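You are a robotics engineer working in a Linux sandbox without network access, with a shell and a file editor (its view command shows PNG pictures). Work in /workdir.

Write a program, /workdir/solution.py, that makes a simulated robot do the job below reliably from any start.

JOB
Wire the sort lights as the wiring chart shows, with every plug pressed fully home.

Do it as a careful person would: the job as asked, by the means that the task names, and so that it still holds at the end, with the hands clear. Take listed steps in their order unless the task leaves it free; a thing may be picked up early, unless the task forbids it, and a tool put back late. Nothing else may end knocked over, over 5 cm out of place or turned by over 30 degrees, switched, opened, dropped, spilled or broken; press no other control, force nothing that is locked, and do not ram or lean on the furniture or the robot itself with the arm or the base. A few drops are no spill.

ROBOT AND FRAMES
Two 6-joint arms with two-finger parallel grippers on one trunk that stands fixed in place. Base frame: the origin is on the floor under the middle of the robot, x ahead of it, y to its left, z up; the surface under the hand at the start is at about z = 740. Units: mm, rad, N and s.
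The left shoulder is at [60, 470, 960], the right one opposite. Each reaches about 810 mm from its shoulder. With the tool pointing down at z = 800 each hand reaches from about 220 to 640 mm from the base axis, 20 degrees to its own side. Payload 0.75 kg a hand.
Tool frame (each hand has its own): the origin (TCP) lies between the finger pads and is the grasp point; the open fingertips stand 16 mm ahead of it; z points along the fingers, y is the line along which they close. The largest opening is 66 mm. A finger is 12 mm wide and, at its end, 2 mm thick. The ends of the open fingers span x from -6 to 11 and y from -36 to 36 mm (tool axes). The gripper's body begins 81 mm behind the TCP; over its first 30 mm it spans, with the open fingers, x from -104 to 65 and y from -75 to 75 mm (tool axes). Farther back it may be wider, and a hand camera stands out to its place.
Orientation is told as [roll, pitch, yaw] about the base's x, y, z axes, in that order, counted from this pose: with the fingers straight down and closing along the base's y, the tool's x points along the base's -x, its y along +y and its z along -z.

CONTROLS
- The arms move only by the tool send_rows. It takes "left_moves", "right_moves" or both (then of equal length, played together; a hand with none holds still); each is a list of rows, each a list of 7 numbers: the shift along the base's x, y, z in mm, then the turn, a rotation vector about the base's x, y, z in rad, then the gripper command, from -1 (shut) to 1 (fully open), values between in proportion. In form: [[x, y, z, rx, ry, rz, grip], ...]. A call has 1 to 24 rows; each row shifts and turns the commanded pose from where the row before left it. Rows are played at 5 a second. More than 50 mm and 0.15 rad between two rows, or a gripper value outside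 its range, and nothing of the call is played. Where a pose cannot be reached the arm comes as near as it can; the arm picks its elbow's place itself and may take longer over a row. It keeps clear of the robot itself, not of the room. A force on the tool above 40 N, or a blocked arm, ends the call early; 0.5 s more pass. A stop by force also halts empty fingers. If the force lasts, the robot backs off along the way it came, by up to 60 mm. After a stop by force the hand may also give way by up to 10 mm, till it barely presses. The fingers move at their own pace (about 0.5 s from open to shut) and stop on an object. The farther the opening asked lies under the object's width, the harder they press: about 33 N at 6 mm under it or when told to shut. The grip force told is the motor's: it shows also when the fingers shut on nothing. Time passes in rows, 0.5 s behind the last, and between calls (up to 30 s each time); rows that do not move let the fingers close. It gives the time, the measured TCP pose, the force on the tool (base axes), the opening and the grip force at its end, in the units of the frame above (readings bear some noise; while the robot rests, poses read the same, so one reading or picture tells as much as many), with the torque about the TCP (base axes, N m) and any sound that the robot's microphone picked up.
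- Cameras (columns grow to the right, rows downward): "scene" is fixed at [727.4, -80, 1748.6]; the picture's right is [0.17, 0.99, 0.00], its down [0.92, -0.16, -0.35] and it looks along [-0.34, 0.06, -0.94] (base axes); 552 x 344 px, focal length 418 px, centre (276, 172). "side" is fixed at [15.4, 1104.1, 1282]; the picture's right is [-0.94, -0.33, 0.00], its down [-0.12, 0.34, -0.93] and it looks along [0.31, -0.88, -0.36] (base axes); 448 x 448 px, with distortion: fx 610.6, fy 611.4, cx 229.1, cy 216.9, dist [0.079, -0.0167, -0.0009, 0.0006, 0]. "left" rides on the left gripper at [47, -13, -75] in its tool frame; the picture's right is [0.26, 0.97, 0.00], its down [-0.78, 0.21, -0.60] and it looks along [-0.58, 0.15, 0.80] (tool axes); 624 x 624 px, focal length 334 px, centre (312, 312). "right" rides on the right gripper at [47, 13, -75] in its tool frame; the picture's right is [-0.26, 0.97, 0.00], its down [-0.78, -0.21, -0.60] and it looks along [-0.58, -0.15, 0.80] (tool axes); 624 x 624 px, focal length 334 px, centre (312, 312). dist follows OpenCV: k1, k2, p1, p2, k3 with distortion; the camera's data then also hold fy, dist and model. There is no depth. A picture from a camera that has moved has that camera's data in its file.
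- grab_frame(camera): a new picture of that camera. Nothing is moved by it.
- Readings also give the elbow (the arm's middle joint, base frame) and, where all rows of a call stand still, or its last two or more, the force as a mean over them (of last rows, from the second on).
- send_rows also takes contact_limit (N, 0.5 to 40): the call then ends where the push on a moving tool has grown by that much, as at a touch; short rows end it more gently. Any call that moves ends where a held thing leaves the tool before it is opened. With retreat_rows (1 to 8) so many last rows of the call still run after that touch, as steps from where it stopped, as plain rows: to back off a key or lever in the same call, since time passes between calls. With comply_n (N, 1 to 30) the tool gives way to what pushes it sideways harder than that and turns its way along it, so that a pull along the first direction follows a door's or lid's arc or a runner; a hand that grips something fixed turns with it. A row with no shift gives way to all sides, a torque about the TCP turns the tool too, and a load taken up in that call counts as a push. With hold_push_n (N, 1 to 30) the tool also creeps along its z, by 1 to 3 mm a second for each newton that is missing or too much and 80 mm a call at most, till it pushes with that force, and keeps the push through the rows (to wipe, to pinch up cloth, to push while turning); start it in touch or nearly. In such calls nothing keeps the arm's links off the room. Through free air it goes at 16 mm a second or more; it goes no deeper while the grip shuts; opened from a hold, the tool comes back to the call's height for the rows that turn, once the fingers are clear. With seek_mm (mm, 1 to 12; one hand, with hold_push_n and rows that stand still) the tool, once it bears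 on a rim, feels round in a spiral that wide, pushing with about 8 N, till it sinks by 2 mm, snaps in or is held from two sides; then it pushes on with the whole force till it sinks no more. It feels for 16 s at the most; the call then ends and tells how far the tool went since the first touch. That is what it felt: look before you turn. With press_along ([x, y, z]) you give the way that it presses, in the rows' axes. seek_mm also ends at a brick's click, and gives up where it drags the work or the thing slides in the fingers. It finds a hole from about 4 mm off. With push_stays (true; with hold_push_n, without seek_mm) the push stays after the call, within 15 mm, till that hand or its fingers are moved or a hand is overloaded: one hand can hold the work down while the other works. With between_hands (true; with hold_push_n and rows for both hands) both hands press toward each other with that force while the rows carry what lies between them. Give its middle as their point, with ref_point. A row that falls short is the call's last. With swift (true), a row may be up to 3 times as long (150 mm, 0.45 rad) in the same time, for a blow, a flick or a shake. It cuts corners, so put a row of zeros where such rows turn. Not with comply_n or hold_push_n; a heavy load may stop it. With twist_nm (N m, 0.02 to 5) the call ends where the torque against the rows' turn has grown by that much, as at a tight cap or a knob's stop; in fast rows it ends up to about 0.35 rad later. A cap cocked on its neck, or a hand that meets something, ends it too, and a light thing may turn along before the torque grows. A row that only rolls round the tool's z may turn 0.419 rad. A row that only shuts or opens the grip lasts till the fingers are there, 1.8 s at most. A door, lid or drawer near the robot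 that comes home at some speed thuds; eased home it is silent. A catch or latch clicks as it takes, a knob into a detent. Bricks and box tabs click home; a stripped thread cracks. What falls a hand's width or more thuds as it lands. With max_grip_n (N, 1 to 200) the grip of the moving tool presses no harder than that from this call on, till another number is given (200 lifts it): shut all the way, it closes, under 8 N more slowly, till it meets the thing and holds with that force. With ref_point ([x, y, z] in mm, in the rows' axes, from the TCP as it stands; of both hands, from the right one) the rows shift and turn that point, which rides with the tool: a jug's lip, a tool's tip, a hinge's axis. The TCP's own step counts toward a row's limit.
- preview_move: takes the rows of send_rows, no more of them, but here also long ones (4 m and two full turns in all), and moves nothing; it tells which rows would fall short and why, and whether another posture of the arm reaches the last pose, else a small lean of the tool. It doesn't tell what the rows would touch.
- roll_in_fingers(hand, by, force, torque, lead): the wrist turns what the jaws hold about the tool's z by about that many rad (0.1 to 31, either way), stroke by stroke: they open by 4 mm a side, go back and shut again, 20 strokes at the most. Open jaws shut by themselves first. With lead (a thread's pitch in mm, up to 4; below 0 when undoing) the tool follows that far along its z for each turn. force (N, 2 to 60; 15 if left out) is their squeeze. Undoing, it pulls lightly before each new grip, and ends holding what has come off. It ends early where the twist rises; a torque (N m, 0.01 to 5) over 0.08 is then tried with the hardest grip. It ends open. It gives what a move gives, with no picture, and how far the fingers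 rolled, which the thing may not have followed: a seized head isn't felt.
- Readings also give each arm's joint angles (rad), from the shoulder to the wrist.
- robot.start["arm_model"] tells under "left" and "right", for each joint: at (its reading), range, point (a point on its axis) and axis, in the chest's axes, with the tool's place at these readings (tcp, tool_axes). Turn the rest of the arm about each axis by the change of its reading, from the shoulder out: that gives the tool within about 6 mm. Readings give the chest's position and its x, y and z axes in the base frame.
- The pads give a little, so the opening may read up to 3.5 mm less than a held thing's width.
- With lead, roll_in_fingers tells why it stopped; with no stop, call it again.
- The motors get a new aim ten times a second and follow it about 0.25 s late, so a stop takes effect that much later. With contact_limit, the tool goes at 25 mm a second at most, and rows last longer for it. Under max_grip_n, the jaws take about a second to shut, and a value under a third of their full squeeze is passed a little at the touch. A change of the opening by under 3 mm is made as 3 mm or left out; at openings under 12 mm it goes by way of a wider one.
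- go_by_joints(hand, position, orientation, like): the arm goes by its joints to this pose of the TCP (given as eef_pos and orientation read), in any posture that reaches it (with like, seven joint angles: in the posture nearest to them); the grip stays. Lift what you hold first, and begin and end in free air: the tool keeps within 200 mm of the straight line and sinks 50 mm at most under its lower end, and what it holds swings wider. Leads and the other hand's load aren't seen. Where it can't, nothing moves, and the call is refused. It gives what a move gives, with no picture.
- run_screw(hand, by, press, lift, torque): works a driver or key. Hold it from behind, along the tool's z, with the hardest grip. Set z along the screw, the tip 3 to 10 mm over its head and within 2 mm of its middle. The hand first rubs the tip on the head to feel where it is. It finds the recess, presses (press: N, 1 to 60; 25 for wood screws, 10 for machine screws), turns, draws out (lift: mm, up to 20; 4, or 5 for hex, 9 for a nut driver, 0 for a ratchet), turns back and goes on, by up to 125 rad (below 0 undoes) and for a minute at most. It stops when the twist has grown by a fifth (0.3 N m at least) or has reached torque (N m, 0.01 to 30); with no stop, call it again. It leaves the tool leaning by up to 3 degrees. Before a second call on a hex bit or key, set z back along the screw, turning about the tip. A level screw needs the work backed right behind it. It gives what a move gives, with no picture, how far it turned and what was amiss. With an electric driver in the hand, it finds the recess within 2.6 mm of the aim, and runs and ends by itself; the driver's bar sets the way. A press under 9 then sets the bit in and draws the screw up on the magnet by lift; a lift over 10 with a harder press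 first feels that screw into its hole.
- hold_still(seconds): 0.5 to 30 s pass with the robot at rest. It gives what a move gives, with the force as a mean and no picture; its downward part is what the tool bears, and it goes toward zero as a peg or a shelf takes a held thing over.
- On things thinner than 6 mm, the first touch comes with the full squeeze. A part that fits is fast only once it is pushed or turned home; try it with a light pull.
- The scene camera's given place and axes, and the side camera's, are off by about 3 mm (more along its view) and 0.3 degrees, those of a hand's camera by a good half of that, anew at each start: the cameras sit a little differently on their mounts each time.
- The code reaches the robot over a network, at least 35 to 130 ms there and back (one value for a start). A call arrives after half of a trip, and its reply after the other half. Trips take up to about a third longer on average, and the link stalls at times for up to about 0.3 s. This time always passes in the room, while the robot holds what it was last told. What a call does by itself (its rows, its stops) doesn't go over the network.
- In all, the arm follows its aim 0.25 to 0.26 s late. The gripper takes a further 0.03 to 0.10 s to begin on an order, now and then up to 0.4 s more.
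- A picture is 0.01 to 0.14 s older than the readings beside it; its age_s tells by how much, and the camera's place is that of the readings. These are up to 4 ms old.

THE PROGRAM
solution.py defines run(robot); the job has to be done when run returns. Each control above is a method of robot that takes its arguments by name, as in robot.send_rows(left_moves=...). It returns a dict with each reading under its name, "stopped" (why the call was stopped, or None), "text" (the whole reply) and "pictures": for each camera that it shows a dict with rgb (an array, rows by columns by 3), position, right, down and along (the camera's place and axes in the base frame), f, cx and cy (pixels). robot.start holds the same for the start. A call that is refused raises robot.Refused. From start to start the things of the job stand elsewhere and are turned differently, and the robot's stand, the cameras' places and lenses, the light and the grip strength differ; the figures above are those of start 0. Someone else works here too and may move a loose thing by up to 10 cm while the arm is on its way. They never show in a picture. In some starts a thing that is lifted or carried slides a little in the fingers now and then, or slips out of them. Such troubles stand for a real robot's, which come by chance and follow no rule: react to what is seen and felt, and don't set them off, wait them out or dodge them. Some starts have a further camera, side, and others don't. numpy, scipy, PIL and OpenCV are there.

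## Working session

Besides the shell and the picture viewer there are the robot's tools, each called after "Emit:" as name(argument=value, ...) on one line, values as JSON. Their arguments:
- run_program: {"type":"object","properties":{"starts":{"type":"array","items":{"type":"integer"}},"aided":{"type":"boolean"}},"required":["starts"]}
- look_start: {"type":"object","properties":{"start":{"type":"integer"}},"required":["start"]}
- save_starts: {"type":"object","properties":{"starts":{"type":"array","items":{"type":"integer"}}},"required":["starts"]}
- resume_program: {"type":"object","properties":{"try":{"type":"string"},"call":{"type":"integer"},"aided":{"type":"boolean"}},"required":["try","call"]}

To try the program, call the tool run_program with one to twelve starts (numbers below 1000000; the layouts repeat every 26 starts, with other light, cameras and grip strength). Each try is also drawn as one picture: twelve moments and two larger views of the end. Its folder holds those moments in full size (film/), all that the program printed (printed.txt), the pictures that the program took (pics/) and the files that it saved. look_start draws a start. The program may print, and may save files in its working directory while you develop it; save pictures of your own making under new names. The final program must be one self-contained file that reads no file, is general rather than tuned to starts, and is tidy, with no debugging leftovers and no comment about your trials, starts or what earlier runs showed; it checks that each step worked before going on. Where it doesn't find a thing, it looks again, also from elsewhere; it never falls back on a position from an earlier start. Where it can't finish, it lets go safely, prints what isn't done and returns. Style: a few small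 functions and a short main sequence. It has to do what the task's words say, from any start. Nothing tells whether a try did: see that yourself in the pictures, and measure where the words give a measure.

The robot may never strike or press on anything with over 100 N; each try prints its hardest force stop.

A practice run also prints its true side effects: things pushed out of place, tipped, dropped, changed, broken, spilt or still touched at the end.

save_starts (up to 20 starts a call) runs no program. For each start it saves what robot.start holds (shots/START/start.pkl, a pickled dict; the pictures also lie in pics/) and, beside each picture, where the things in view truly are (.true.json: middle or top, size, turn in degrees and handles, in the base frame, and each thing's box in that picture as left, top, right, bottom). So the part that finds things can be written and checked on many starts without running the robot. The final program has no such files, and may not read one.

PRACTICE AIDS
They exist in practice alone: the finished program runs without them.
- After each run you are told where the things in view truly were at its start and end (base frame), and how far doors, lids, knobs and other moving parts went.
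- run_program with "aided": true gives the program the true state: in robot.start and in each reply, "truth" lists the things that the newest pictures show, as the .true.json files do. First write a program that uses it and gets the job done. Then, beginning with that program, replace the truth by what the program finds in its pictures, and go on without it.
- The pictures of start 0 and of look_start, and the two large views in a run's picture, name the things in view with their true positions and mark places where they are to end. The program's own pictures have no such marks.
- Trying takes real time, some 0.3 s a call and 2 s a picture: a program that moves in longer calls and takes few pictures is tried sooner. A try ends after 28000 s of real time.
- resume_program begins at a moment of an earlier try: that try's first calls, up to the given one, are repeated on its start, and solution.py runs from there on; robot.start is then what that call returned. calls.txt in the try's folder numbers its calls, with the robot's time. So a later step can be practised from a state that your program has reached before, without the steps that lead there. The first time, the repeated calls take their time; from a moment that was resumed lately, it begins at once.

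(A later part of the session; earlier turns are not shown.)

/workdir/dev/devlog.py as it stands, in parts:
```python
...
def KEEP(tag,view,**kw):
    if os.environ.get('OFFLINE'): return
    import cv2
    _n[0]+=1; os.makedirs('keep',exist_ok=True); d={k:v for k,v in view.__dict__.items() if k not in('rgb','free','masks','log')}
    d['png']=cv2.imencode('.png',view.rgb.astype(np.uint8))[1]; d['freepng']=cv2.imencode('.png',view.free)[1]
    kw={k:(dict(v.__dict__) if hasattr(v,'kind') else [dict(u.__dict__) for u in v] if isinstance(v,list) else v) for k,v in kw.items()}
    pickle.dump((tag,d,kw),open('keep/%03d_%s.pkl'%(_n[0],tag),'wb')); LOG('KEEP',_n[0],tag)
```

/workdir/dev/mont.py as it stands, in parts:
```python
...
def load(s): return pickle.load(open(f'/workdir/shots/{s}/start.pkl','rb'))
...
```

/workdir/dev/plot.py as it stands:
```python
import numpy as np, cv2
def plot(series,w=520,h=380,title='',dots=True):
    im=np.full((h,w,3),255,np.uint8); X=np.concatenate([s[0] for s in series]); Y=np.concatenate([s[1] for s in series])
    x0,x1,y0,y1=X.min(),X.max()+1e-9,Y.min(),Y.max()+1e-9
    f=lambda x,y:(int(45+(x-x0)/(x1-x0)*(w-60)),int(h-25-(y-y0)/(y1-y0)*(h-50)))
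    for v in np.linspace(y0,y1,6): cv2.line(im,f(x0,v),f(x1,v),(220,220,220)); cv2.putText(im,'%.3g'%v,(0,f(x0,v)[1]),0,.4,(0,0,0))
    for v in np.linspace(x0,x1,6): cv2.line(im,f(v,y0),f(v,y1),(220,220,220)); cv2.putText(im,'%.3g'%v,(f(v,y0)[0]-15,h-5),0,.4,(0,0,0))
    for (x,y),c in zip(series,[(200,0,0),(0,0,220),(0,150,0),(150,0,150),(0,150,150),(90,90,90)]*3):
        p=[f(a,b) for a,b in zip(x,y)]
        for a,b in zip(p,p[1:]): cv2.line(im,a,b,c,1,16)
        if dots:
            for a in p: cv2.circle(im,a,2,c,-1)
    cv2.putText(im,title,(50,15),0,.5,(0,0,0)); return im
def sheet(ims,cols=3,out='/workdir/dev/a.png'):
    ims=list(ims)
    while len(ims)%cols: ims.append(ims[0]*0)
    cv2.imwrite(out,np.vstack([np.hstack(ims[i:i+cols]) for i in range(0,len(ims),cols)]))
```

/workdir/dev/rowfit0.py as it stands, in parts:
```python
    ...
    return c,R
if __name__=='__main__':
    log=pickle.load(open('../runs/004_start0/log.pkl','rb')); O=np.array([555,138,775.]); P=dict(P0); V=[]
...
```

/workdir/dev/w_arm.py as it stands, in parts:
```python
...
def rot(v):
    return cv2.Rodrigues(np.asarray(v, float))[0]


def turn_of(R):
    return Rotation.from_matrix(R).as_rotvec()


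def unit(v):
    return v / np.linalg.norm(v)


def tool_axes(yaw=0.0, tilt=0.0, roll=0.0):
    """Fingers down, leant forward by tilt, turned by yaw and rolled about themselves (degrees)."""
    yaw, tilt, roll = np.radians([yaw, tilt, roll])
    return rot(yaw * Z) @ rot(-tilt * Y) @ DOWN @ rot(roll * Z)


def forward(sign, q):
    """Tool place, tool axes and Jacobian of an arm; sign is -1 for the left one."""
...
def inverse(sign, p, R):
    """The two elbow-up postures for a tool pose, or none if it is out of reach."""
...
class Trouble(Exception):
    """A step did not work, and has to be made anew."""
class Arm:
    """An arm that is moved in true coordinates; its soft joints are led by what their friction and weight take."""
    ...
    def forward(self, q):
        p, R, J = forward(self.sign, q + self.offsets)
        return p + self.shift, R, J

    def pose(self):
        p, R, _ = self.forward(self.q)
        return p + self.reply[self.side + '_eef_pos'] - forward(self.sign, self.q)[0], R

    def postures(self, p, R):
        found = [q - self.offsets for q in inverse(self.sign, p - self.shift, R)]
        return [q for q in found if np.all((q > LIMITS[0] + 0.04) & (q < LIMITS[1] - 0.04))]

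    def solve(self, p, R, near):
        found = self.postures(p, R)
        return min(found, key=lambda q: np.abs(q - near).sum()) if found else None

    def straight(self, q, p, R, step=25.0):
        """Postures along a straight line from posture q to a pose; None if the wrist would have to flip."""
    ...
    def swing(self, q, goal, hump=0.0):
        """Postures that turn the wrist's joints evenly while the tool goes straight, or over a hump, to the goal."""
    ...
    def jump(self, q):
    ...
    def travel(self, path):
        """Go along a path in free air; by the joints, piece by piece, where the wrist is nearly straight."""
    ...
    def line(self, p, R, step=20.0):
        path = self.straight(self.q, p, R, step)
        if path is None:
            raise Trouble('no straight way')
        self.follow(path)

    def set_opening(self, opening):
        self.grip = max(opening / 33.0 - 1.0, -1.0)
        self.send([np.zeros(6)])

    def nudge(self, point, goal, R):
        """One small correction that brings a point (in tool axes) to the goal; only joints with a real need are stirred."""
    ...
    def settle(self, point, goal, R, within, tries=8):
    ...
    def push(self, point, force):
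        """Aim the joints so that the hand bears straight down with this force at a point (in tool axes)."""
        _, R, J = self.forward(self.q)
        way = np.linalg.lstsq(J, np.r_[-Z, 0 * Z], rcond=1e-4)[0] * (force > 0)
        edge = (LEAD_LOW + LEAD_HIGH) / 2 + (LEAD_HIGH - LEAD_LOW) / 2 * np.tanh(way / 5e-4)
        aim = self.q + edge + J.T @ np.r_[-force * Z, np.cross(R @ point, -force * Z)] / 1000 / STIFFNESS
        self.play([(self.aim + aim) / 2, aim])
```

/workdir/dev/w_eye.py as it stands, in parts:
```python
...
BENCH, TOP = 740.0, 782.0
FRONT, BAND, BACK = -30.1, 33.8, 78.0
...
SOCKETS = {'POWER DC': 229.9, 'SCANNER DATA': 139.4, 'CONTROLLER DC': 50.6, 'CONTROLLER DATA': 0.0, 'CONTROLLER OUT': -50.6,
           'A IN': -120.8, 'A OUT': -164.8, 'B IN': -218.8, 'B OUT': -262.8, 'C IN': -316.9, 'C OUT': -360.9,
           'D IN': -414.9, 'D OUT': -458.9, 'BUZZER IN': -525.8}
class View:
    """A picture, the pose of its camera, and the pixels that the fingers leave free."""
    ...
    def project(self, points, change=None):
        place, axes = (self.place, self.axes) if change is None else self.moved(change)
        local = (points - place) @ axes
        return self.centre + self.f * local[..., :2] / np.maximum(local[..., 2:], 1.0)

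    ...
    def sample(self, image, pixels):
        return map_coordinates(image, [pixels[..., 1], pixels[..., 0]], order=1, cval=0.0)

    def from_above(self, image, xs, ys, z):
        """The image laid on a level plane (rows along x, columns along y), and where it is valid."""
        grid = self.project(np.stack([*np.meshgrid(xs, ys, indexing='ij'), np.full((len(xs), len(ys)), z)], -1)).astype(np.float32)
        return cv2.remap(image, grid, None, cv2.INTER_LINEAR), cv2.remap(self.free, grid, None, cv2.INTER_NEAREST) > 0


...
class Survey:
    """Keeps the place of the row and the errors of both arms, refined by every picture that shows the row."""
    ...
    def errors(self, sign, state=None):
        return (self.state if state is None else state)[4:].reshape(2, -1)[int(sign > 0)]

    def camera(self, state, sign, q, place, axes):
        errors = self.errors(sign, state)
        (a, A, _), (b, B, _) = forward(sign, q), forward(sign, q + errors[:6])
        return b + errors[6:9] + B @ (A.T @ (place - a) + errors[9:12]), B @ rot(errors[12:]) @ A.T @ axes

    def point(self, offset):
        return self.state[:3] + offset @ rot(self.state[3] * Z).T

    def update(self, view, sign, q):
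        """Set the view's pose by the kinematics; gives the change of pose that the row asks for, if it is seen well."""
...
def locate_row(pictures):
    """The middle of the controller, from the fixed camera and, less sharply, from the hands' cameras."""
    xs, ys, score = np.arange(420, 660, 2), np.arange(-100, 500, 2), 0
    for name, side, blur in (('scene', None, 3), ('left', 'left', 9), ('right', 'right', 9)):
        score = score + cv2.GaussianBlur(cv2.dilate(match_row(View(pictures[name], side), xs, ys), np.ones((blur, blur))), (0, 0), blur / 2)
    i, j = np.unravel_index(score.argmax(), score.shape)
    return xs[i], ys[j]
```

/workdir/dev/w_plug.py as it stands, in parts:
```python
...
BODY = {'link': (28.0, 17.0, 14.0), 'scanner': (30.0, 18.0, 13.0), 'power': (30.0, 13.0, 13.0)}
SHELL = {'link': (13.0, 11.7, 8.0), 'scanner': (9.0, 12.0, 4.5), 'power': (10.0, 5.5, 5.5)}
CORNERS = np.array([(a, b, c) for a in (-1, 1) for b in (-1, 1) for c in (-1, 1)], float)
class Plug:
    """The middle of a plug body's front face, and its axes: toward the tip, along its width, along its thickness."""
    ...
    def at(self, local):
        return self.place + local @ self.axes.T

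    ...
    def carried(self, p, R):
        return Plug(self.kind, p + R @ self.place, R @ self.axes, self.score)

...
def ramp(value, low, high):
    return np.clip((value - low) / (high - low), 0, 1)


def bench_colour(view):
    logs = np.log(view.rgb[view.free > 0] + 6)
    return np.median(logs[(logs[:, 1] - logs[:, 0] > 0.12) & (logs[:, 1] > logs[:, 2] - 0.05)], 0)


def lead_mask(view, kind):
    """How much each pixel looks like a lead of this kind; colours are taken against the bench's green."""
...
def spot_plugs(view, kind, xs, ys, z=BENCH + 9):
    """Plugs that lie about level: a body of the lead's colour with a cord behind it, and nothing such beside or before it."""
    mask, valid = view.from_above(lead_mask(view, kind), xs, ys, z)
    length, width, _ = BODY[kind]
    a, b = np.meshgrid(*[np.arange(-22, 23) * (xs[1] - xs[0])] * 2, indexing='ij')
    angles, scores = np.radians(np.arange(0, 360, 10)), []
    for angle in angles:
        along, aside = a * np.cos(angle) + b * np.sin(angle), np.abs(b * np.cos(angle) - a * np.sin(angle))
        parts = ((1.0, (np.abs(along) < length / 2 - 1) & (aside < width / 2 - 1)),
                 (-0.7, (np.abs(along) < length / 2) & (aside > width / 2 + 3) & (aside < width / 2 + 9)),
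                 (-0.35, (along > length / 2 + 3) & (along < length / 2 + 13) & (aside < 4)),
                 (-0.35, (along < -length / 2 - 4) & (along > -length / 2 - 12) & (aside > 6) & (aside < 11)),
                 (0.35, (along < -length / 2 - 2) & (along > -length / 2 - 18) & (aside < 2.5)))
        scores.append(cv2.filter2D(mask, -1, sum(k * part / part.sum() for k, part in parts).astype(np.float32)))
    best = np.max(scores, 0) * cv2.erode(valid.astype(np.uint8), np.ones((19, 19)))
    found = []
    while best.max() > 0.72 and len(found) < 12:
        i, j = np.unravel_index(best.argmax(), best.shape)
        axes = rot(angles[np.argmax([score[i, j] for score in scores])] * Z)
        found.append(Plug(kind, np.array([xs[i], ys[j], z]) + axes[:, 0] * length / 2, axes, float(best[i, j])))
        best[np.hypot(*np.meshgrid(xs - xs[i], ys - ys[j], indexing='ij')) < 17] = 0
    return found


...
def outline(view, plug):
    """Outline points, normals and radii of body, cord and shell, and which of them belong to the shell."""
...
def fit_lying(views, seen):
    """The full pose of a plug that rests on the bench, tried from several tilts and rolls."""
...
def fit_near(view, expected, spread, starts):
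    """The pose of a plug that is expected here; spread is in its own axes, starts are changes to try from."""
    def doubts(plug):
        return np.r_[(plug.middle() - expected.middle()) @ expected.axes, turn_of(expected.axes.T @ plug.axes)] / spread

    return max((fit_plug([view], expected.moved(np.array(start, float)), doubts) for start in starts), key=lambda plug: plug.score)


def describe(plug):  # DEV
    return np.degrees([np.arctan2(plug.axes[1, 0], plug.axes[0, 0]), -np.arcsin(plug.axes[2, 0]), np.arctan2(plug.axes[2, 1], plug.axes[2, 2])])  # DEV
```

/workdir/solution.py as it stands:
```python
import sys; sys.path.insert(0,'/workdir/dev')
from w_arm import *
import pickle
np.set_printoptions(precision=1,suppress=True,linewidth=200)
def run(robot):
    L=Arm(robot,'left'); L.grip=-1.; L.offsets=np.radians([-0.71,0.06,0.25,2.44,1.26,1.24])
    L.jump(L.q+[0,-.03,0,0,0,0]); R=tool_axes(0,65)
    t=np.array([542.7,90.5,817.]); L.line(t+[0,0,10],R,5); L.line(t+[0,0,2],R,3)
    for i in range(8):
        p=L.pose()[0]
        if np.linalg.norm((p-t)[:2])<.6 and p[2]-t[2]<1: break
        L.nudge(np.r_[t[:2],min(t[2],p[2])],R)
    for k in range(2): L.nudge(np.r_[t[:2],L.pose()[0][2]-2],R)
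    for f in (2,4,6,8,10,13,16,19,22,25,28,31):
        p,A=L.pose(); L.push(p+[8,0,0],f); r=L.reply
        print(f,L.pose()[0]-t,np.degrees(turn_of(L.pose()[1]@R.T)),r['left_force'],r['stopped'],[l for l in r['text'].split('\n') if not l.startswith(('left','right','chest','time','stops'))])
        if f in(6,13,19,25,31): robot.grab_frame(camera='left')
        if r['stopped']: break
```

View /workdir/dev/a.png

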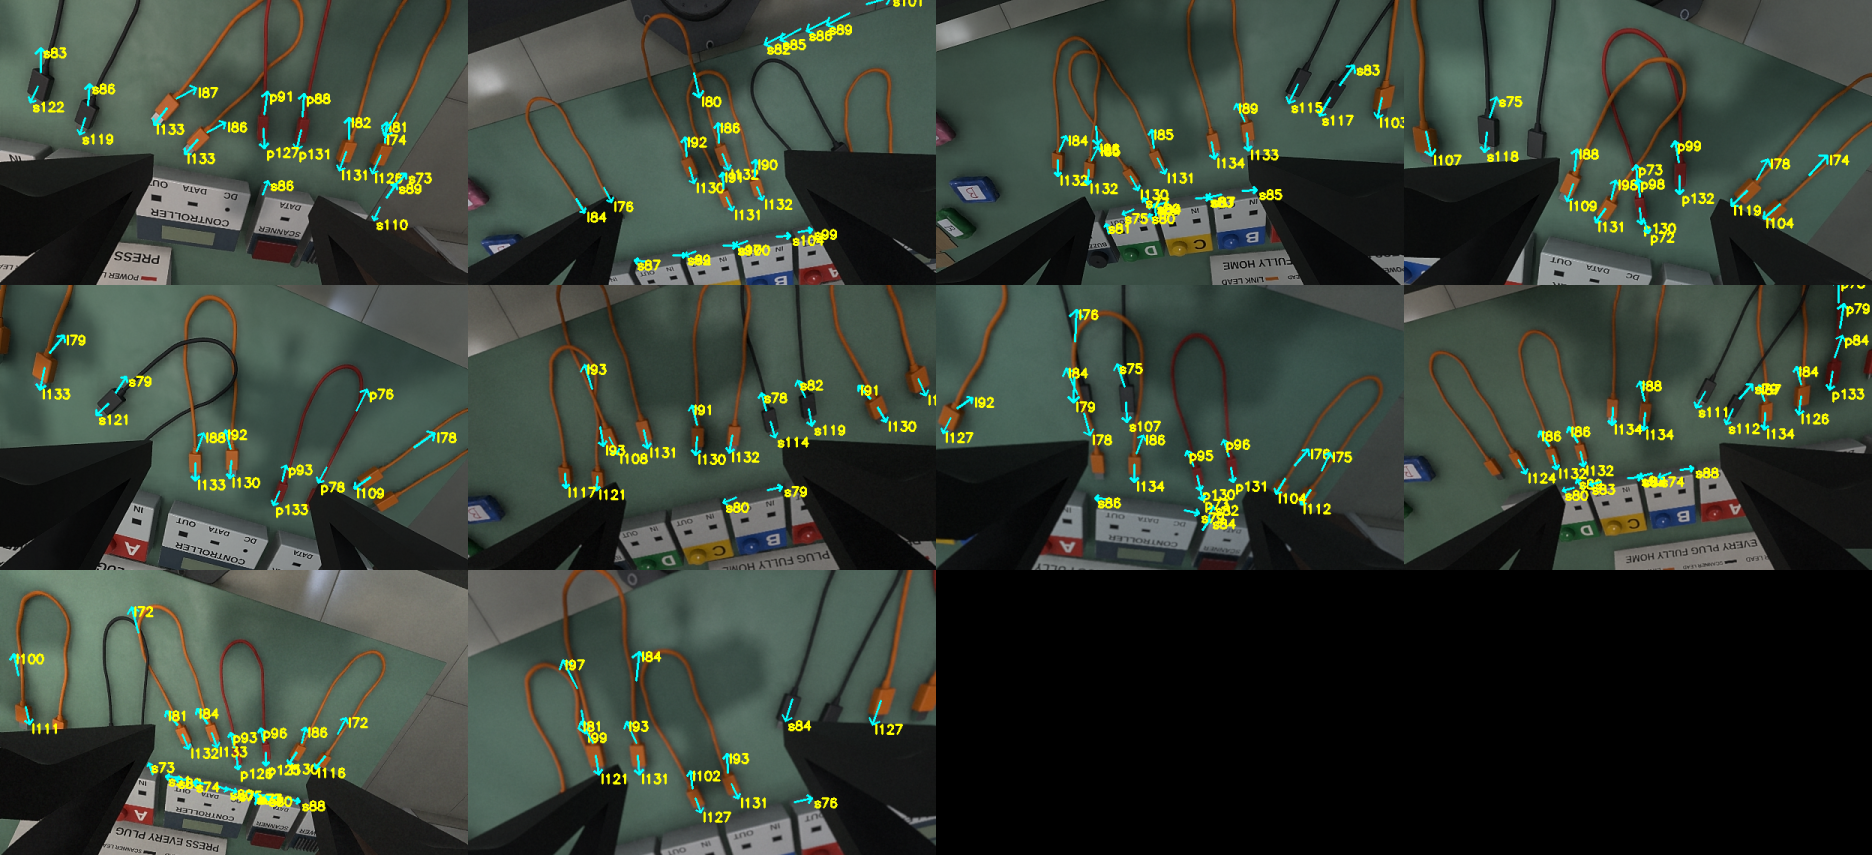

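```bash
cd /workdir/dev; python3 - <<'E'
s=open('w_plug.py').read()
s=s.replace("while best.max() > 0.72 and len(found) < 12:","while best.max() > 0.92 and len(found) < 12:")
s=s.replace("        best[np.hypot(*np.meshgrid(xs - xs[i], ys - ys[j], indexing='ij')) < 17] = 0\n",
"""        for x, y, _ in found[-1].at(np.outer([-10, -length, -length - 12], X)):
            best[np.hypot(*np.meshgrid(xs - x, ys - y, indexing='ij')) < 13] = 0
""")
s=s.replace("    mask, valid = view.from_above(lead_mask(view, kind), xs, ys, z)\n","    mask, valid = view.from_above(lead_mask(view, kind) ** 2, xs, ys, z)\n")
open('w_plug.py','w').write(s)
E
cat > w_job.py <<'E'
from w_plug import *
import itertools

CHART = [('link', 'D OUT', 'BUZZER IN'), ('link', 'C OUT', 'D IN'), ('link', 'B OUT', 'C IN'), ('link', 'A OUT', 'B IN'),
         ('scanner', 'SCANNER DATA', 'CONTROLLER DATA'), ('link', 'CONTROLLER OUT', 'A IN'), ('power', 'POWER DC', 'CONTROLLER DC')]
GRIP_BACK, GRIP_AHEAD = 20.0, 8.5
HOVER = 24.0
UPRIGHT = np.c_[-Z, -Y, -X]
HAND_POINTS = np.array([(x, y, z) for z, xs, ys in ((-10, (-10, 10), (-22, 22)), (-35, (-16, 16), (-32, 32)), (-60, (-22, 22), (-42, 0, 42)),
                                                    (-81, (-32, 32), (-75, -38, 0, 38, 75)), (-111, (-32, 32), (-75, 0, 75)),
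                                                    (-72, (65,), (-25, 25)), (-100, (65,), (-25, 25)),
                                                    (-81, (-104, -80, -55), (-22, 0, 22)), (-120, (-104, -70), (-22, 22)),
                                                    (-170, (-40, 40), (-40, 40))) for x in xs for y in ys], float)


def held_pose(kind, lean):
    """Where a plug sits in the fingers: leaning from their line toward the hand's camera."""
    along = rot(np.radians(lean) * Y) @ Z
    return Plug(kind, GRIP_AHEAD * Z + GRIP_BACK * along, np.c_[along, -Y, np.cross(along, -Y)])


def tool_for(held, place, axes):
    """The tool pose that puts a held plug at this place, with these axes."""
    R = axes @ held.axes.T
    return place - R @ held.place, R


def grasp_axes(plug):
    """The plug's axes with its top up, rolled back to where the fingers can close on it near the bench."""
    along = plug.axes[:, 0]
    level = unit(np.cross(Z, along))
    roll = np.arctan(plug.axes[:, 1] @ np.cross(along, level) / (plug.axes[:, 1] @ level + 1e-9))
    if plug.kind == 'power':
        roll = 0.0
    wide = rot(along * np.clip(0.6 * roll, -0.4, 0.4)) @ level
    return np.c_[along, wide, np.cross(along, wide)]


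def strain(q):
    """How poor a posture is: nearly stretched, nearly folded, or with the wrist nearly straight."""
    return 3 * ramp(q[2], 0.9, 0.5) + 3 * ramp(q[2], 2.55, 2.85) + 2 * ramp(abs(q[4]), 0.45, 0.15)


def route(arm, poses):
    """The cheapest postures for a list of poses, each with its choices of (place, axes, cost); and that cost."""
    best = [(0.0, [])]
    for choices in poses:
        options = [(q, cost + 0.5 * strain(q)) for p, R, cost in choices for q in arm.postures(p, R) if q[2] < 2.85]
        if not options:
            return np.inf, []
        best = [min(((total + cost + (detour(arm, path[-1], q) if path else 0), path + [q]) for total, path in best), key=lambda way: way[0]) for q, cost in options]
    return min(best, key=lambda way: way[0])


def detour(arm, a, b):
    """The cost of going between two postures, with the turning that the tool does beyond need."""
    turns = [arm.forward(a + t * (b - a))[1] for t in (0, 0.25, 0.5, 0.75, 1)]
    angle = lambda A, B: np.arccos(np.clip((np.sum(A * B) - 1) / 2, -1, 1))
    return 0.2 * np.abs(b - a)[3:].sum() + 1.5 * (sum(map(angle, turns, turns[1:])) - angle(turns[0], turns[-1]))


class Cell:
    """The two arms, and what is known of the bench."""

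    def __init__(self, robot):
        self.robot = robot
        self.arms = [Arm(robot, 'left'), Arm(robot, 'right')]
        self.survey = Survey(*locate_row(robot.start['pictures']))
        self.bench = {arm.side: bench_colour(View(robot.start['pictures'][arm.side], arm.side)) for arm in self.arms}
        self.busy, self.seated, self.loose = list(self.arms), [], []

    def socket(self, name):
        return self.survey.point(SOCKETS[name] * Y)

    def picture(self, arm):
        view = View(self.robot.grab_frame(camera=arm.side)['pictures'][arm.side], arm.side, arm.opening)
        view.bench, view.change = self.bench[arm.side], self.survey.update(view, arm.sign, arm.q)
        for each in self.arms:
            each.offsets, each.shift = np.split(self.survey.errors(each.sign)[:9], [6])
        return view

    def clearance(self, p, R, arches=False):
        """How far the hand, its fingertips aside, stays from bench, units, seated plugs and chart."""
        boxes = [((-900, -900, -200), (900, 900, BENCH - TOP)), ((FRONT, -560, -50), (BACK, 266, 0)),
                 ((BAND, -560, -50), (BACK, 266, 26)), ((115, -600, -50), (400, 400, 300))]
        reach = np.array([45, 20, 130]) if arches else np.array([7, 9, 45])
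        boxes += [(SOCKETS[name] * Y - reach, SOCKETS[name] * Y + reach) for name in self.seated]
        low, high = np.transpose(boxes, (1, 0, 2))
        points = (p + HAND_POINTS @ R.T - self.survey.state[:3])[:, None]
        outside = np.maximum(low - points, points - high)
        return (np.linalg.norm(np.maximum(outside, 0), axis=2) + np.minimum(outside.max(2), 0)).min()

    def way(self, arm, q, margin, hump=0, arches=False):
        """A path to a posture, with as small a hump as keeps the hand clear."""
        room = lambda path: min(self.clearance(*arm.forward(each)[:2], arches) for each in path)
        margin = min(margin, room([arm.q, q]) - 3)
        paths = [arm.swing(arm.q, q, hump + more) for more in (0, 40, 90, 160)]
        return next((path for path in paths if room(path) > margin), max(paths, key=room))

    def go(self, arm, q):
        """Bring an empty hand to a posture, once the other arm is out of the way."""
        for other in [each for each in self.busy if each is not arm]:
            self.park(other)
        self.busy = [arm]
        self.move(arm, q)

    def move(self, arm, q):
        room = [self.clearance(*arm.forward(arm.q + t * (q - arm.q))[:2], True) for t in np.linspace(0, 1, 16)]
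        if min(room) > min(30, room[0] - 3, room[-1] - 3):
            arm.jump(q)
        else:
            arm.travel(self.way(arm, q, 30, arches=True))

    def park(self, arm):
        place = np.array([360.0, -440.0 * arm.sign, 1010.0])
        options = [q for roll in (0, 180) for q in arm.postures(place, tool_axes(25 * arm.sign, 10, roll))]
        self.move(arm, min(options, key=lambda q: np.abs(q - arm.q).sum()))
        self.busy = [each for each in self.busy if each is not arm]

    def look(self, arm, target, distance, wish, rolls=(0, 180)):
        """A picture of the target, taken about along the wished direction with the fingers open."""
        options = []
        for yaw, tilt, roll in itertools.product(range(-90, 91, 30), (-10, 10, 25, 40, 55), rolls):
            R = tool_axes(yaw, tilt, roll)
            sight = R @ unit(np.array([-0.22, -0.06 * arm.sign, 0.97]))
            p = target - distance * sight - R @ [48.0, 13.0 * arm.sign, -76.0]
            cost = np.linalg.norm(sight - unit(wish)) / 0.15 + 5 * ramp(self.clearance(p, R, True), 40, 0) + 50 * (self.clearance(p, R) < 25)
            options += [(cost + strain(q) + np.abs(q - arm.q).sum() / 3, q) for q in arm.postures(p, R) if q[2] < 2.85]
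        if not options:
            raise Trouble('no place to look from')
        self.go(arm, min(options, key=lambda option: option[0])[1])
        if arm.opening < 60:
            arm.set_opening(66)
        view = self.picture(arm)
        self.note_plugs(view, target)
        return view

    def note_plugs(self, view, target):
        """Replace what is remembered of loose plugs by what this view shows."""
        x = self.survey.state[0]
        xs, ys = np.arange(x - 320, x - 24, 1.5), target[1] + np.arange(-210, 210, 1.5)
        found = [plug for kind in BODY for plug in spot_plugs(view, kind, xs, ys)]
        clutter = np.maximum.reduce([lead_mask(view, kind) for kind in BODY])
        for plug in found:
            beside = [(-GRIP_BACK + a, k * (BODY[plug.kind][1] / 2 + b), -4) for a in range(-9, 10, 3) for b in (6, 8, 10, 12) for k in (1, -1)]
            plug.crowding, plug.view = float(view.sample(clutter, view.project(plug.at(np.array(beside)))).mean()), view

        def in_sight(plug):
            around = view.project(plug.middle() + CORNERS * [18, 18, 0])
            return abs(plug.middle()[1] - target[1]) < 190 and view.sample(view.free, around).min() > 0

        self.loose = [old for old in self.loose if not in_sight(old) and all(np.linalg.norm(old.middle() - new.middle()) > 15 for new in found)] + found
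        KEEP('look', view, plugs=found)  # DEV

    def sweep(self):
        """Look over the whole bench with both hands."""
        for arm, end in zip(self.arms, (225, -480)):
            for k, y in enumerate(np.linspace(self.survey.state[1] + end, -40 * arm.sign, 3)):
                wish = np.array([0.35, (0, 0.15, 0.3)[k] * arm.sign, -1])
                self.look(arm, np.array([self.survey.state[0] - 95, y, BENCH]), 300, wish, [(180,), (0,), (180,)][k])
        LOG('loose', *[(p.kind[0], *p.middle()[:2].round().astype(int).tolist(), round(describe(p)[0]), round(p.score, 2), round(p.crowding, 2)) for p in self.loose])  # DEV

    def inspect(self, place):
        """Look closely at a place on the bench, from the side."""
        arm = self.arms[int(place[1] < 0)]
        return self.look(arm, np.r_[place[:2], BENCH + 8], 215, np.array([0.1, 0.45 * arm.sign, -1]))


def upright_at(cell, kind, name, height):
    """Place and axes of a plug whose tip is this high over a socket."""
    return cell.socket(name) + (height + SHELL[kind][0]) * Z, rot(cell.survey.state[3] * Z) @ UPRIGHT


def landing_place(cell, plug, first, second):
    """A free place before the row, where the lead's other plug is to come down."""
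    others = [other for other in cell.loose if np.linalg.norm(other.middle() - plug.middle()) > 15]
    partners = [other for other in others if other.kind == plug.kind and other.axes[:, 0] @ plug.axes[:, 0] > 0.9
                and np.linalg.norm(np.abs((other.middle() - plug.middle()) @ plug.axes) - 52 * Y) < 15]
    clutter = np.array([other.at(-back * X) for other in others if other not in partners[:1] for back in range(0, 181, 30)] + [9999 * X])
    a, b = cell.socket(first), cell.socket(second)
    wanted = a[1] + np.clip(b[1] - a[1], -100, 100) / 2

    def merit(y):
        room = min(np.linalg.norm((clutter - [x, y, 0])[:, :2], axis=1).min() for x in a[0] - np.array([220, 180, 140]))
        return min(room, 75) - 0.25 * abs(y - wanted) - 0.6 * max(0, 40 - y * np.sign(b[1]))

    return np.array([a[0] - 215, max(a[1] + np.arange(-110, 111, 10), key=merit), BENCH])


def carry_poses(cell, arm, held, grasp, name, landing):
    """The poses from the grasp to above the socket. With a landing place, the whole lead is lifted and its free end trailed down there."""
    hover = tool_for(held, *upright_at(cell, held.kind, name, HOVER))
    poses = [[(*grasp, 0)], [(grasp[0] + 60 * Z - 10 * grasp[1][:, 2] * (X + Y), grasp[1], 0)]]
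    if landing is not None:
        along = grasp[1] @ held.axes[:, 0]
        raised = lambda angle: rot(angle * unit(np.cross(along, Z))) @ grasp[1]
        poses.append([(np.r_[(grasp[0] - back * along)[:2], 1000], raised(angle), abs(back - 40) / 40 + abs(angle - 0.25))
                      for back in (0, 40, 90) for angle in (-0.3, 0.25, 0.6)])
        for place, share in ((landing + 290 * Z - 20 * X, 1), (landing + 240 * Z - 20 * X, 1), ((landing + hover[0]) / 2 * (X + Y) + 940 * Z, 0.5)):
            poses.append([(place - 50 * pitch * X, rot(yaw * Z) @ rot(pitch * Y) @ hover[1], (pitch + abs(yaw)) / share)
                          for pitch in (0, 0.35, 0.7) for yaw in (0, 0.5 * arm.sign)])
    return poses + [[(*hover, 0)]]


def grasps(cell, plug):
    """Every arm, lean and tool pose with which the plug can be taken, and its cost."""
    for arm, lean in itertools.product(cell.arms, range(44, 73, 4)):
        held = held_pose(plug.kind, lean)
        p, R = tool_for(held, plug.place, grasp_axes(plug))
        room = cell.clearance(p, R)
        if room > 3 and arm.postures(p, R):
            yield arm, held, (p, R), ((lean - 56) / 10) ** 2 + 3 * ramp(room, 15, 3)


def plan_plugging(cell, plug, names, both_loose):
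    """The best way to take this plug to one of the named sockets, or None."""
    plans = []
    for (arm, held, grasp, cost), name in itertools.product(grasps(cell, plug), names):
        home = tool_for(held, *upright_at(cell, plug.kind, name, -SHELL[plug.kind][0]))
        if arm.postures(*home) and cell.clearance(*home) > 2:
            other = next((each for each in names if each != name), name)
            landing = landing_place(cell, plug, name, other) if both_loose else None
            rough, keys = route(arm, [[(*grasp, 0)], [(*home, 0)]])
            if keys:
                plans.append((cost + rough + strain(keys[0]) + strain(keys[1]), arm, held, grasp, name, landing))
    for cost, arm, held, grasp, name, landing in sorted(plans, key=lambda plan: plan[0]):
        keys = route(arm, carry_poses(cell, arm, held, grasp, name, landing))[1]
        if keys:
            return cost, arm, held, keys, name, landing


def pick(cell, arm, plug, held, q):
    """Look at the plug from just above it, take it, and tell how it sits in the fingers."""
    width = BODY[plug.kind][1]
    p, R, _ = arm.forward(q)
    near = arm.solve(p - 32 * R[:, 2] + 6 * Z, R, q)
    high = arm.solve(p - 50 * R[:, 2] + 45 * Z, R, q)
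    if near is None:
        raise Trouble('no room to approach')
    cell.go(arm, near if high is None or np.abs(high - near).max() > 1 else high)
    arm.grip = (width + 18) / 33 - 1
    arm.travel(arm.swing(arm.q, near))
    if abs(arm.opening - width - 18) > 4:
        arm.set_opening(width + 18)
    view = cell.picture(arm)
    found = fit_lying([plug.view, view], plug)
    KEEP('near', view, plug=found, before=plug)  # DEV
    LOG('near', found.score, found.middle(), describe(found), 'was', plug.middle(), describe(plug))  # DEV
    if found.score < 0.35 or np.linalg.norm(found.middle() - plug.middle()) > 18 or found.axes[:, 0] @ plug.axes[:, 0] < 0.9:
        raise Trouble('the plug is not where it was seen')
    p, R = tool_for(held, found.place, grasp_axes(found))
    floor = BENCH + 16 * -R[2, 2] + 6 * abs(R[2, 0]) + (width / 2 + 9) * abs(R[2, 1])
    p = p + R[:, 2] * min(floor - p[2], 0.0) * 0 + max(floor - p[2], 0.0) * Z
    arm.line(p - 12 * R[:, 2], R, 8)
    arm.settle(0 * Z, p - 9 * R[:, 2], R, 1.3, 3)
    arm.line(p - (1.5 if p[2] < floor + 1.5 else 0) * Z, R, 4)
    p, R = arm.pose()
    arm.set_opening(0)
    taken = found.carried(-R.T @ p, R.T)
    along = unit(taken.axes[:, 0] * [1, 0, 1])
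    LOG('picked', arm.opening, arm.reply[arm.side + '_grip_force'], taken.place, 'planned', held.place, np.degrees(np.arctan2(along[0], along[2])))  # DEV
    return Plug(plug.kind, taken.place * [1, 0, 1], np.c_[along, -Y, np.cross(along, -Y)])


def held_in_view(arm, view, held):
    """Measure the plug in the fingers, where it may have slid or turned."""
    p, R = arm.pose()
    expected = held.carried(p, R)
    found = fit_near(view, expected, np.array([3, 1.5, 1.2, 0.02, 0.05, 0.02]), [np.zeros(6)])
    if found.score < 0.5:
        starts = [(ahead, 0, 0, 0, pitch, 0) for ahead in (-7, 0, 7) for pitch in (-0.35, 0, 0.35)]
        found = max(found, fit_near(view, expected, np.array([8, 1.5, 5, 0.03, 0.4, 0.03]), starts), key=lambda plug: plug.score)
    KEEP('held', view, plug=found, before=expected)  # DEV
    LOG('held', found.score, (found.place - expected.place) @ expected.axes, np.degrees(turn_of(expected.axes.T @ found.axes)))  # DEV
    return found.carried(-R.T @ p, R.T)


def socket_in_view(cell, view, kind, name):
    """Place of the socket and axes for its plug, as this picture shows them."""
    place, axes = upright_at(cell, kind, name, -SHELL[kind][0])
    if view.change is None:
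        return place, axes
    seen_from, turn = view.place + view.change[:3], rot(-view.change[3:])
    LOG('socket', name, view.place + turn @ (place - seen_from) - place, np.degrees(view.change[3:]))  # DEV
    return view.place + turn @ (place - seen_from), turn @ axes


def snapped(arm):
    return any(line.startswith('heard') and ('snap' in line or 'click' in line) for line in arm.reply['text'].split('\n'))


def seat(cell, arm, held, name):
    """From above the socket: line the plug up, feel it into the hole and press it home."""
    view = cell.picture(arm)
    held = held_in_view(arm, view, held)
    socket, axes = socket_in_view(cell, view, held.kind, name)
    up, length, tip = -axes[:, 0], SHELL[held.kind][0], held.tip()
    R = tool_for(held, socket, axes)[1]

    def depth():
        p, A = arm.pose()
        return (socket - p - A @ tip) @ up

    for dx, dy in ((0, 0), (2.2, 0), (-2.2, 0), (1, 1.8), (-1, -1.8), (4.4, 0), (-4.4, 0), (-1.5, 1.8), (1.5, -1.8)):
        goal = socket + dx * X + dy * Y
        arm.line(goal + 10 * up - R @ tip, R, 6)
        arm.line(goal + 4 * up - R @ tip, R, 3)
        arm.settle(tip, goal + 2 * up, R, 0.7)
        arm.nudge(tip, goal - 2 * up, R)
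        for force in (6, 11):
            arm.push(tip, force)
            LOG('  probe', dx, dy, force, depth(), arm.pose()[0] + arm.pose()[1] @ tip - socket, arm.reply[arm.side + '_force'], snapped(arm))  # DEV
            if snapped(arm):
                return
        if depth() > 3:
            break
        KEEP('miss', cell.picture(arm))  # DEV
        arm.push(tip, 0)
    else:
        raise Trouble('the plug does not find the socket')
    for force in (14, 17, 20, 23, 26, 28, 30):
        arm.push(tip, force)
        LOG('  press', force, depth(), arm.pose()[0] + arm.pose()[1] @ tip - socket, arm.reply[arm.side + '_force'], snapped(arm))  # DEV
        if snapped(arm):
            return
    LOG('NO SNAP')  # DEV


def let_go(arm, kind):
    """Ease off, open the fingers a little and draw them back."""
    if arm.aim is not None:
        arm.push(0 * Z, 0)
    arm.set_opening(BODY[kind][1] + 13)
    p, R = arm.pose()
    if arm.aim is None:
        arm.jump(arm.solve(p - 20 * R[:, 2] + 8 * Z, R, arm.q))
    arm.line(p - 55 * R[:, 2] + 12 * Z, R, 14)


def plug_in(cell, plug, plan):
    _, arm, held, keys, name, landing = plan
    LOG('PLAN', name, arm.side, np.degrees(np.arctan2(held.axes[0, 0], held.axes[2, 0])), plug.middle(), describe(plug), 'landing', landing)  # DEV
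    held = pick(cell, arm, plug, held, keys[0])
    if not -3.5 < arm.opening - BODY[plug.kind][1] < 1.5:
        raise Trouble('the fingers do not hold the plug by its sides')
    for q in keys[1:-1]:
        arm.travel(cell.way(arm, q, 15))
    arm.travel(cell.way(arm, keys[-1], 15, 0 if landing is not None else 30))
    seat(cell, arm, held, name)
    cell.seated.append(name)
    let_go(arm, plug.kind)
    KEEP('done', cell.picture(arm))  # DEV
    cell.robot.grab_frame(camera='scene')  # DEV


def wire(cell, kind, names):
    """Take a lead of this kind and put its plugs into the two sockets."""
    middle = np.mean([cell.socket(name) for name in names], 0)
    nearest = min((plug for plug in cell.loose if plug.kind == kind), key=lambda plug: plug.middle()[1])
    view = cell.inspect(nearest.middle() + 20 * Y)
    plugs = sorted((plug for plug in cell.loose if plug.kind == kind and plug.view is view), key=lambda plug: plug.middle()[1])[:2]
    options = []
    for seen in plugs:
        plug = fit_lying([view], seen)
        plug.view = view
        plan = plan_plugging(cell, plug, names, True)
        if plan:
            side = np.sign(plug.middle()[1] - np.mean([each.middle()[1] for each in plugs])) * np.sign(middle[1] - cell.socket(plan[4])[1])
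            options.append((plan[0] + 10 * seen.crowding - 0.5 * side, plug, plan))
    _, plug, plan = min(options, key=lambda option: option[0])
    plug_in(cell, plug, plan)
    known = list(cell.loose)
    view = cell.inspect(plan[5] + 35 * X)
    seen = min((plug for plug in cell.loose if plug.kind == kind and plug.view is view), key=lambda plug: np.linalg.norm(plug.middle() - plan[5]) + 40 * plug.axes[0, 0])
    plug = fit_lying([view], seen)
    plug.view = view
    LOG('SECOND', plug.middle() - plan[5], describe(plug), plug.score)  # DEV
    plug_in(cell, plug, plan_plugging(cell, plug, [name for name in names if name not in cell.seated], False))
    cell.loose = [each for each in cell.loose if each is not seen]


def run(robot):
    cell = Cell(robot)
    cell.sweep()
    for kind, *names in CHART:
        wire(cell, kind, names)
    for arm in cell.arms:
        cell.park(arm)
E
cat > build.py <<'E'
import sys,re
dev='final' not in sys.argv
out=[]
for f in ('w_arm','w_eye','w_plug','w_job'):
    for l in open(f'/workdir/dev/{f}.py').read().split('\n'):
        if l.startswith('from w_'): continue
        if l.endswith('# DEV') and not dev: continue
        out.append(l)
s='\n'.join(out)
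if dev: s="import sys; sys.path.insert(0,'/workdir/dev')\n"+s
s=re.sub(r'\n{4,}','\n\n\n',s).rstrip()+'\n'
open('/workdir/solution.py','w').write(s); print(len(s.split('\n')),'lines')
E
cat > k.py <<'E'
import os; os.environ.setdefault('OFFLINE','1')
from w_job import *; import glob,sys,pickle
from plot import sheet
def mk(d): p=Plug(d['kind'],d['place'],d['axes'],d['score']); return p
def ld(f):
    tag,d,kw=pickle.load(open(f,'rb')); v=View.__new__(View); v.__dict__.update(d); v.rgb=cv2.imdecode(d['png'],1).astype(np.float32); v.free=cv2.imdecode(d['freepng'],0)
    return tag,v,{k:(mk(x) if isinstance(x,dict) else [mk(y) for y in x] if isinstance(x,list) else x) for k,x in kw.items()}
def draw(v,kw,size=450,crop=None,label=''):
    im=(255*(v.rgb[:,:,::-1]/255)**.7).astype(np.uint8); x0,y0,w=crop or (0,0,624); k=size/w
    im=cv2.warpAffine(im,np.array([[k,0,-x0*k],[0,k,-y0*k]]),(size,size),flags=cv2.INTER_CUBIC) if k>1 else cv2.resize(im[y0:y0+w,x0:x0+w],(size,size),interpolation=cv2.INTER_AREA)
    T=lambda u:tuple(int(round(a)) for a in (u-[x0,y0])*k)
    for p in kw.get('plugs',[]):
        a,b=v.project(np.array([p.middle(),p.tip()])); cv2.arrowedLine(im,T(a),T(b),(255,255,0),1,tipLength=.3); cv2.putText(im,'%s%.0f'%(p.kind[0],p.score*100),T(b+[3,12]),0,.45,(0,255,255),1)
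    for key,c in (('before',(255,0,255)),('plug',(0,255,0))):
        if key in kw:
            p=kw[key]; P,n,r,m=outline(v,p); P=p.at(P)
            for u in v.project(P)+n*(r*v.f/np.linalg.norm(P-v.place,axis=1))[:,None]: cv2.circle(im,T(u),1,c,-1)
    cv2.putText(im,label,(3,15),0,.5,(0,255,255),1); return im
def files(run,sel):
    fs=sorted(glob.glob(f'/workdir/runs/{run}*/keep/*.pkl')); out=[]
    for a in sel:
        num=lambda f:int(os.path.basename(f)[:3])
        if a[0].isalpha(): out+=[f for f in fs if a in os.path.basename(f)]
        else: lo,hi=map(int,(a.split('-')*2)[:2]); out+=[f for f in fs if lo<=num(f)<=hi]
    return out
if __name__=='__main__':
    a=sys.argv[1:]; cols,size,crop=4,450,None
    while a[0].startswith('-'):
        k=a.pop(0); v=a.pop(0)
        if k=='-c': cols=int(v)
        if k=='-s': size=int(v)
        if k=='-r': crop=list(map(int,v.split(',')))
    ims=[]
    for f in files(a[0],a[1:]):
        tag,v,kw=ld(f); ims.append(draw(v,kw,size,crop,f.split('/')[-3][:3]+'/'+os.path.basename(f)[:-4]))
    sheet(ims,cols)
E
python3 build.py; OFFLINE=1 python3 - <<'E'
import sys; sys.path.insert(0,'/workdir/dev')
from w_job import *
for sg in(-1,1):
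    q=np.array([.5,.4,1.6,-1,.7,2]); p,R,_=forward(sg,q); print(np.round(inverse(sg,p,R),3))
h=held_pose('link',60); p,R=tool_for(h,np.zeros(3),UPRIGHT); print(p.round(1),np.abs(R-tool_axes(0,60)).max(),np.linalg.det(UPRIGHT),np.linalg.det(h.axes))
p,R=tool_for(h,np.zeros(3),np.eye(3)); print(p.round(1),np.abs(R-tool_axes(0,30,180)).max(),R.round(2))
E
```

```text
975 lines
[[ 0.5    0.4    1.6   -1.     0.7    2.   ]
 [ 0.5    0.4    1.6    2.142 -0.7   -1.142]]
[[ 0.5    0.4    1.6   -1.     0.7    2.   ]
 [ 0.5    0.4    1.6    2.142 -0.7   -1.142]]
[-7.4  0.  24.2] 0.0 1.0 1.0
[-24.2   0.    7.4] 1.6653345369377348e-16 [[ 0.87  0.    0.5 ]
 [ 0.   -1.    0.  ]
 [ 0.5   0.   -0.87]]
```

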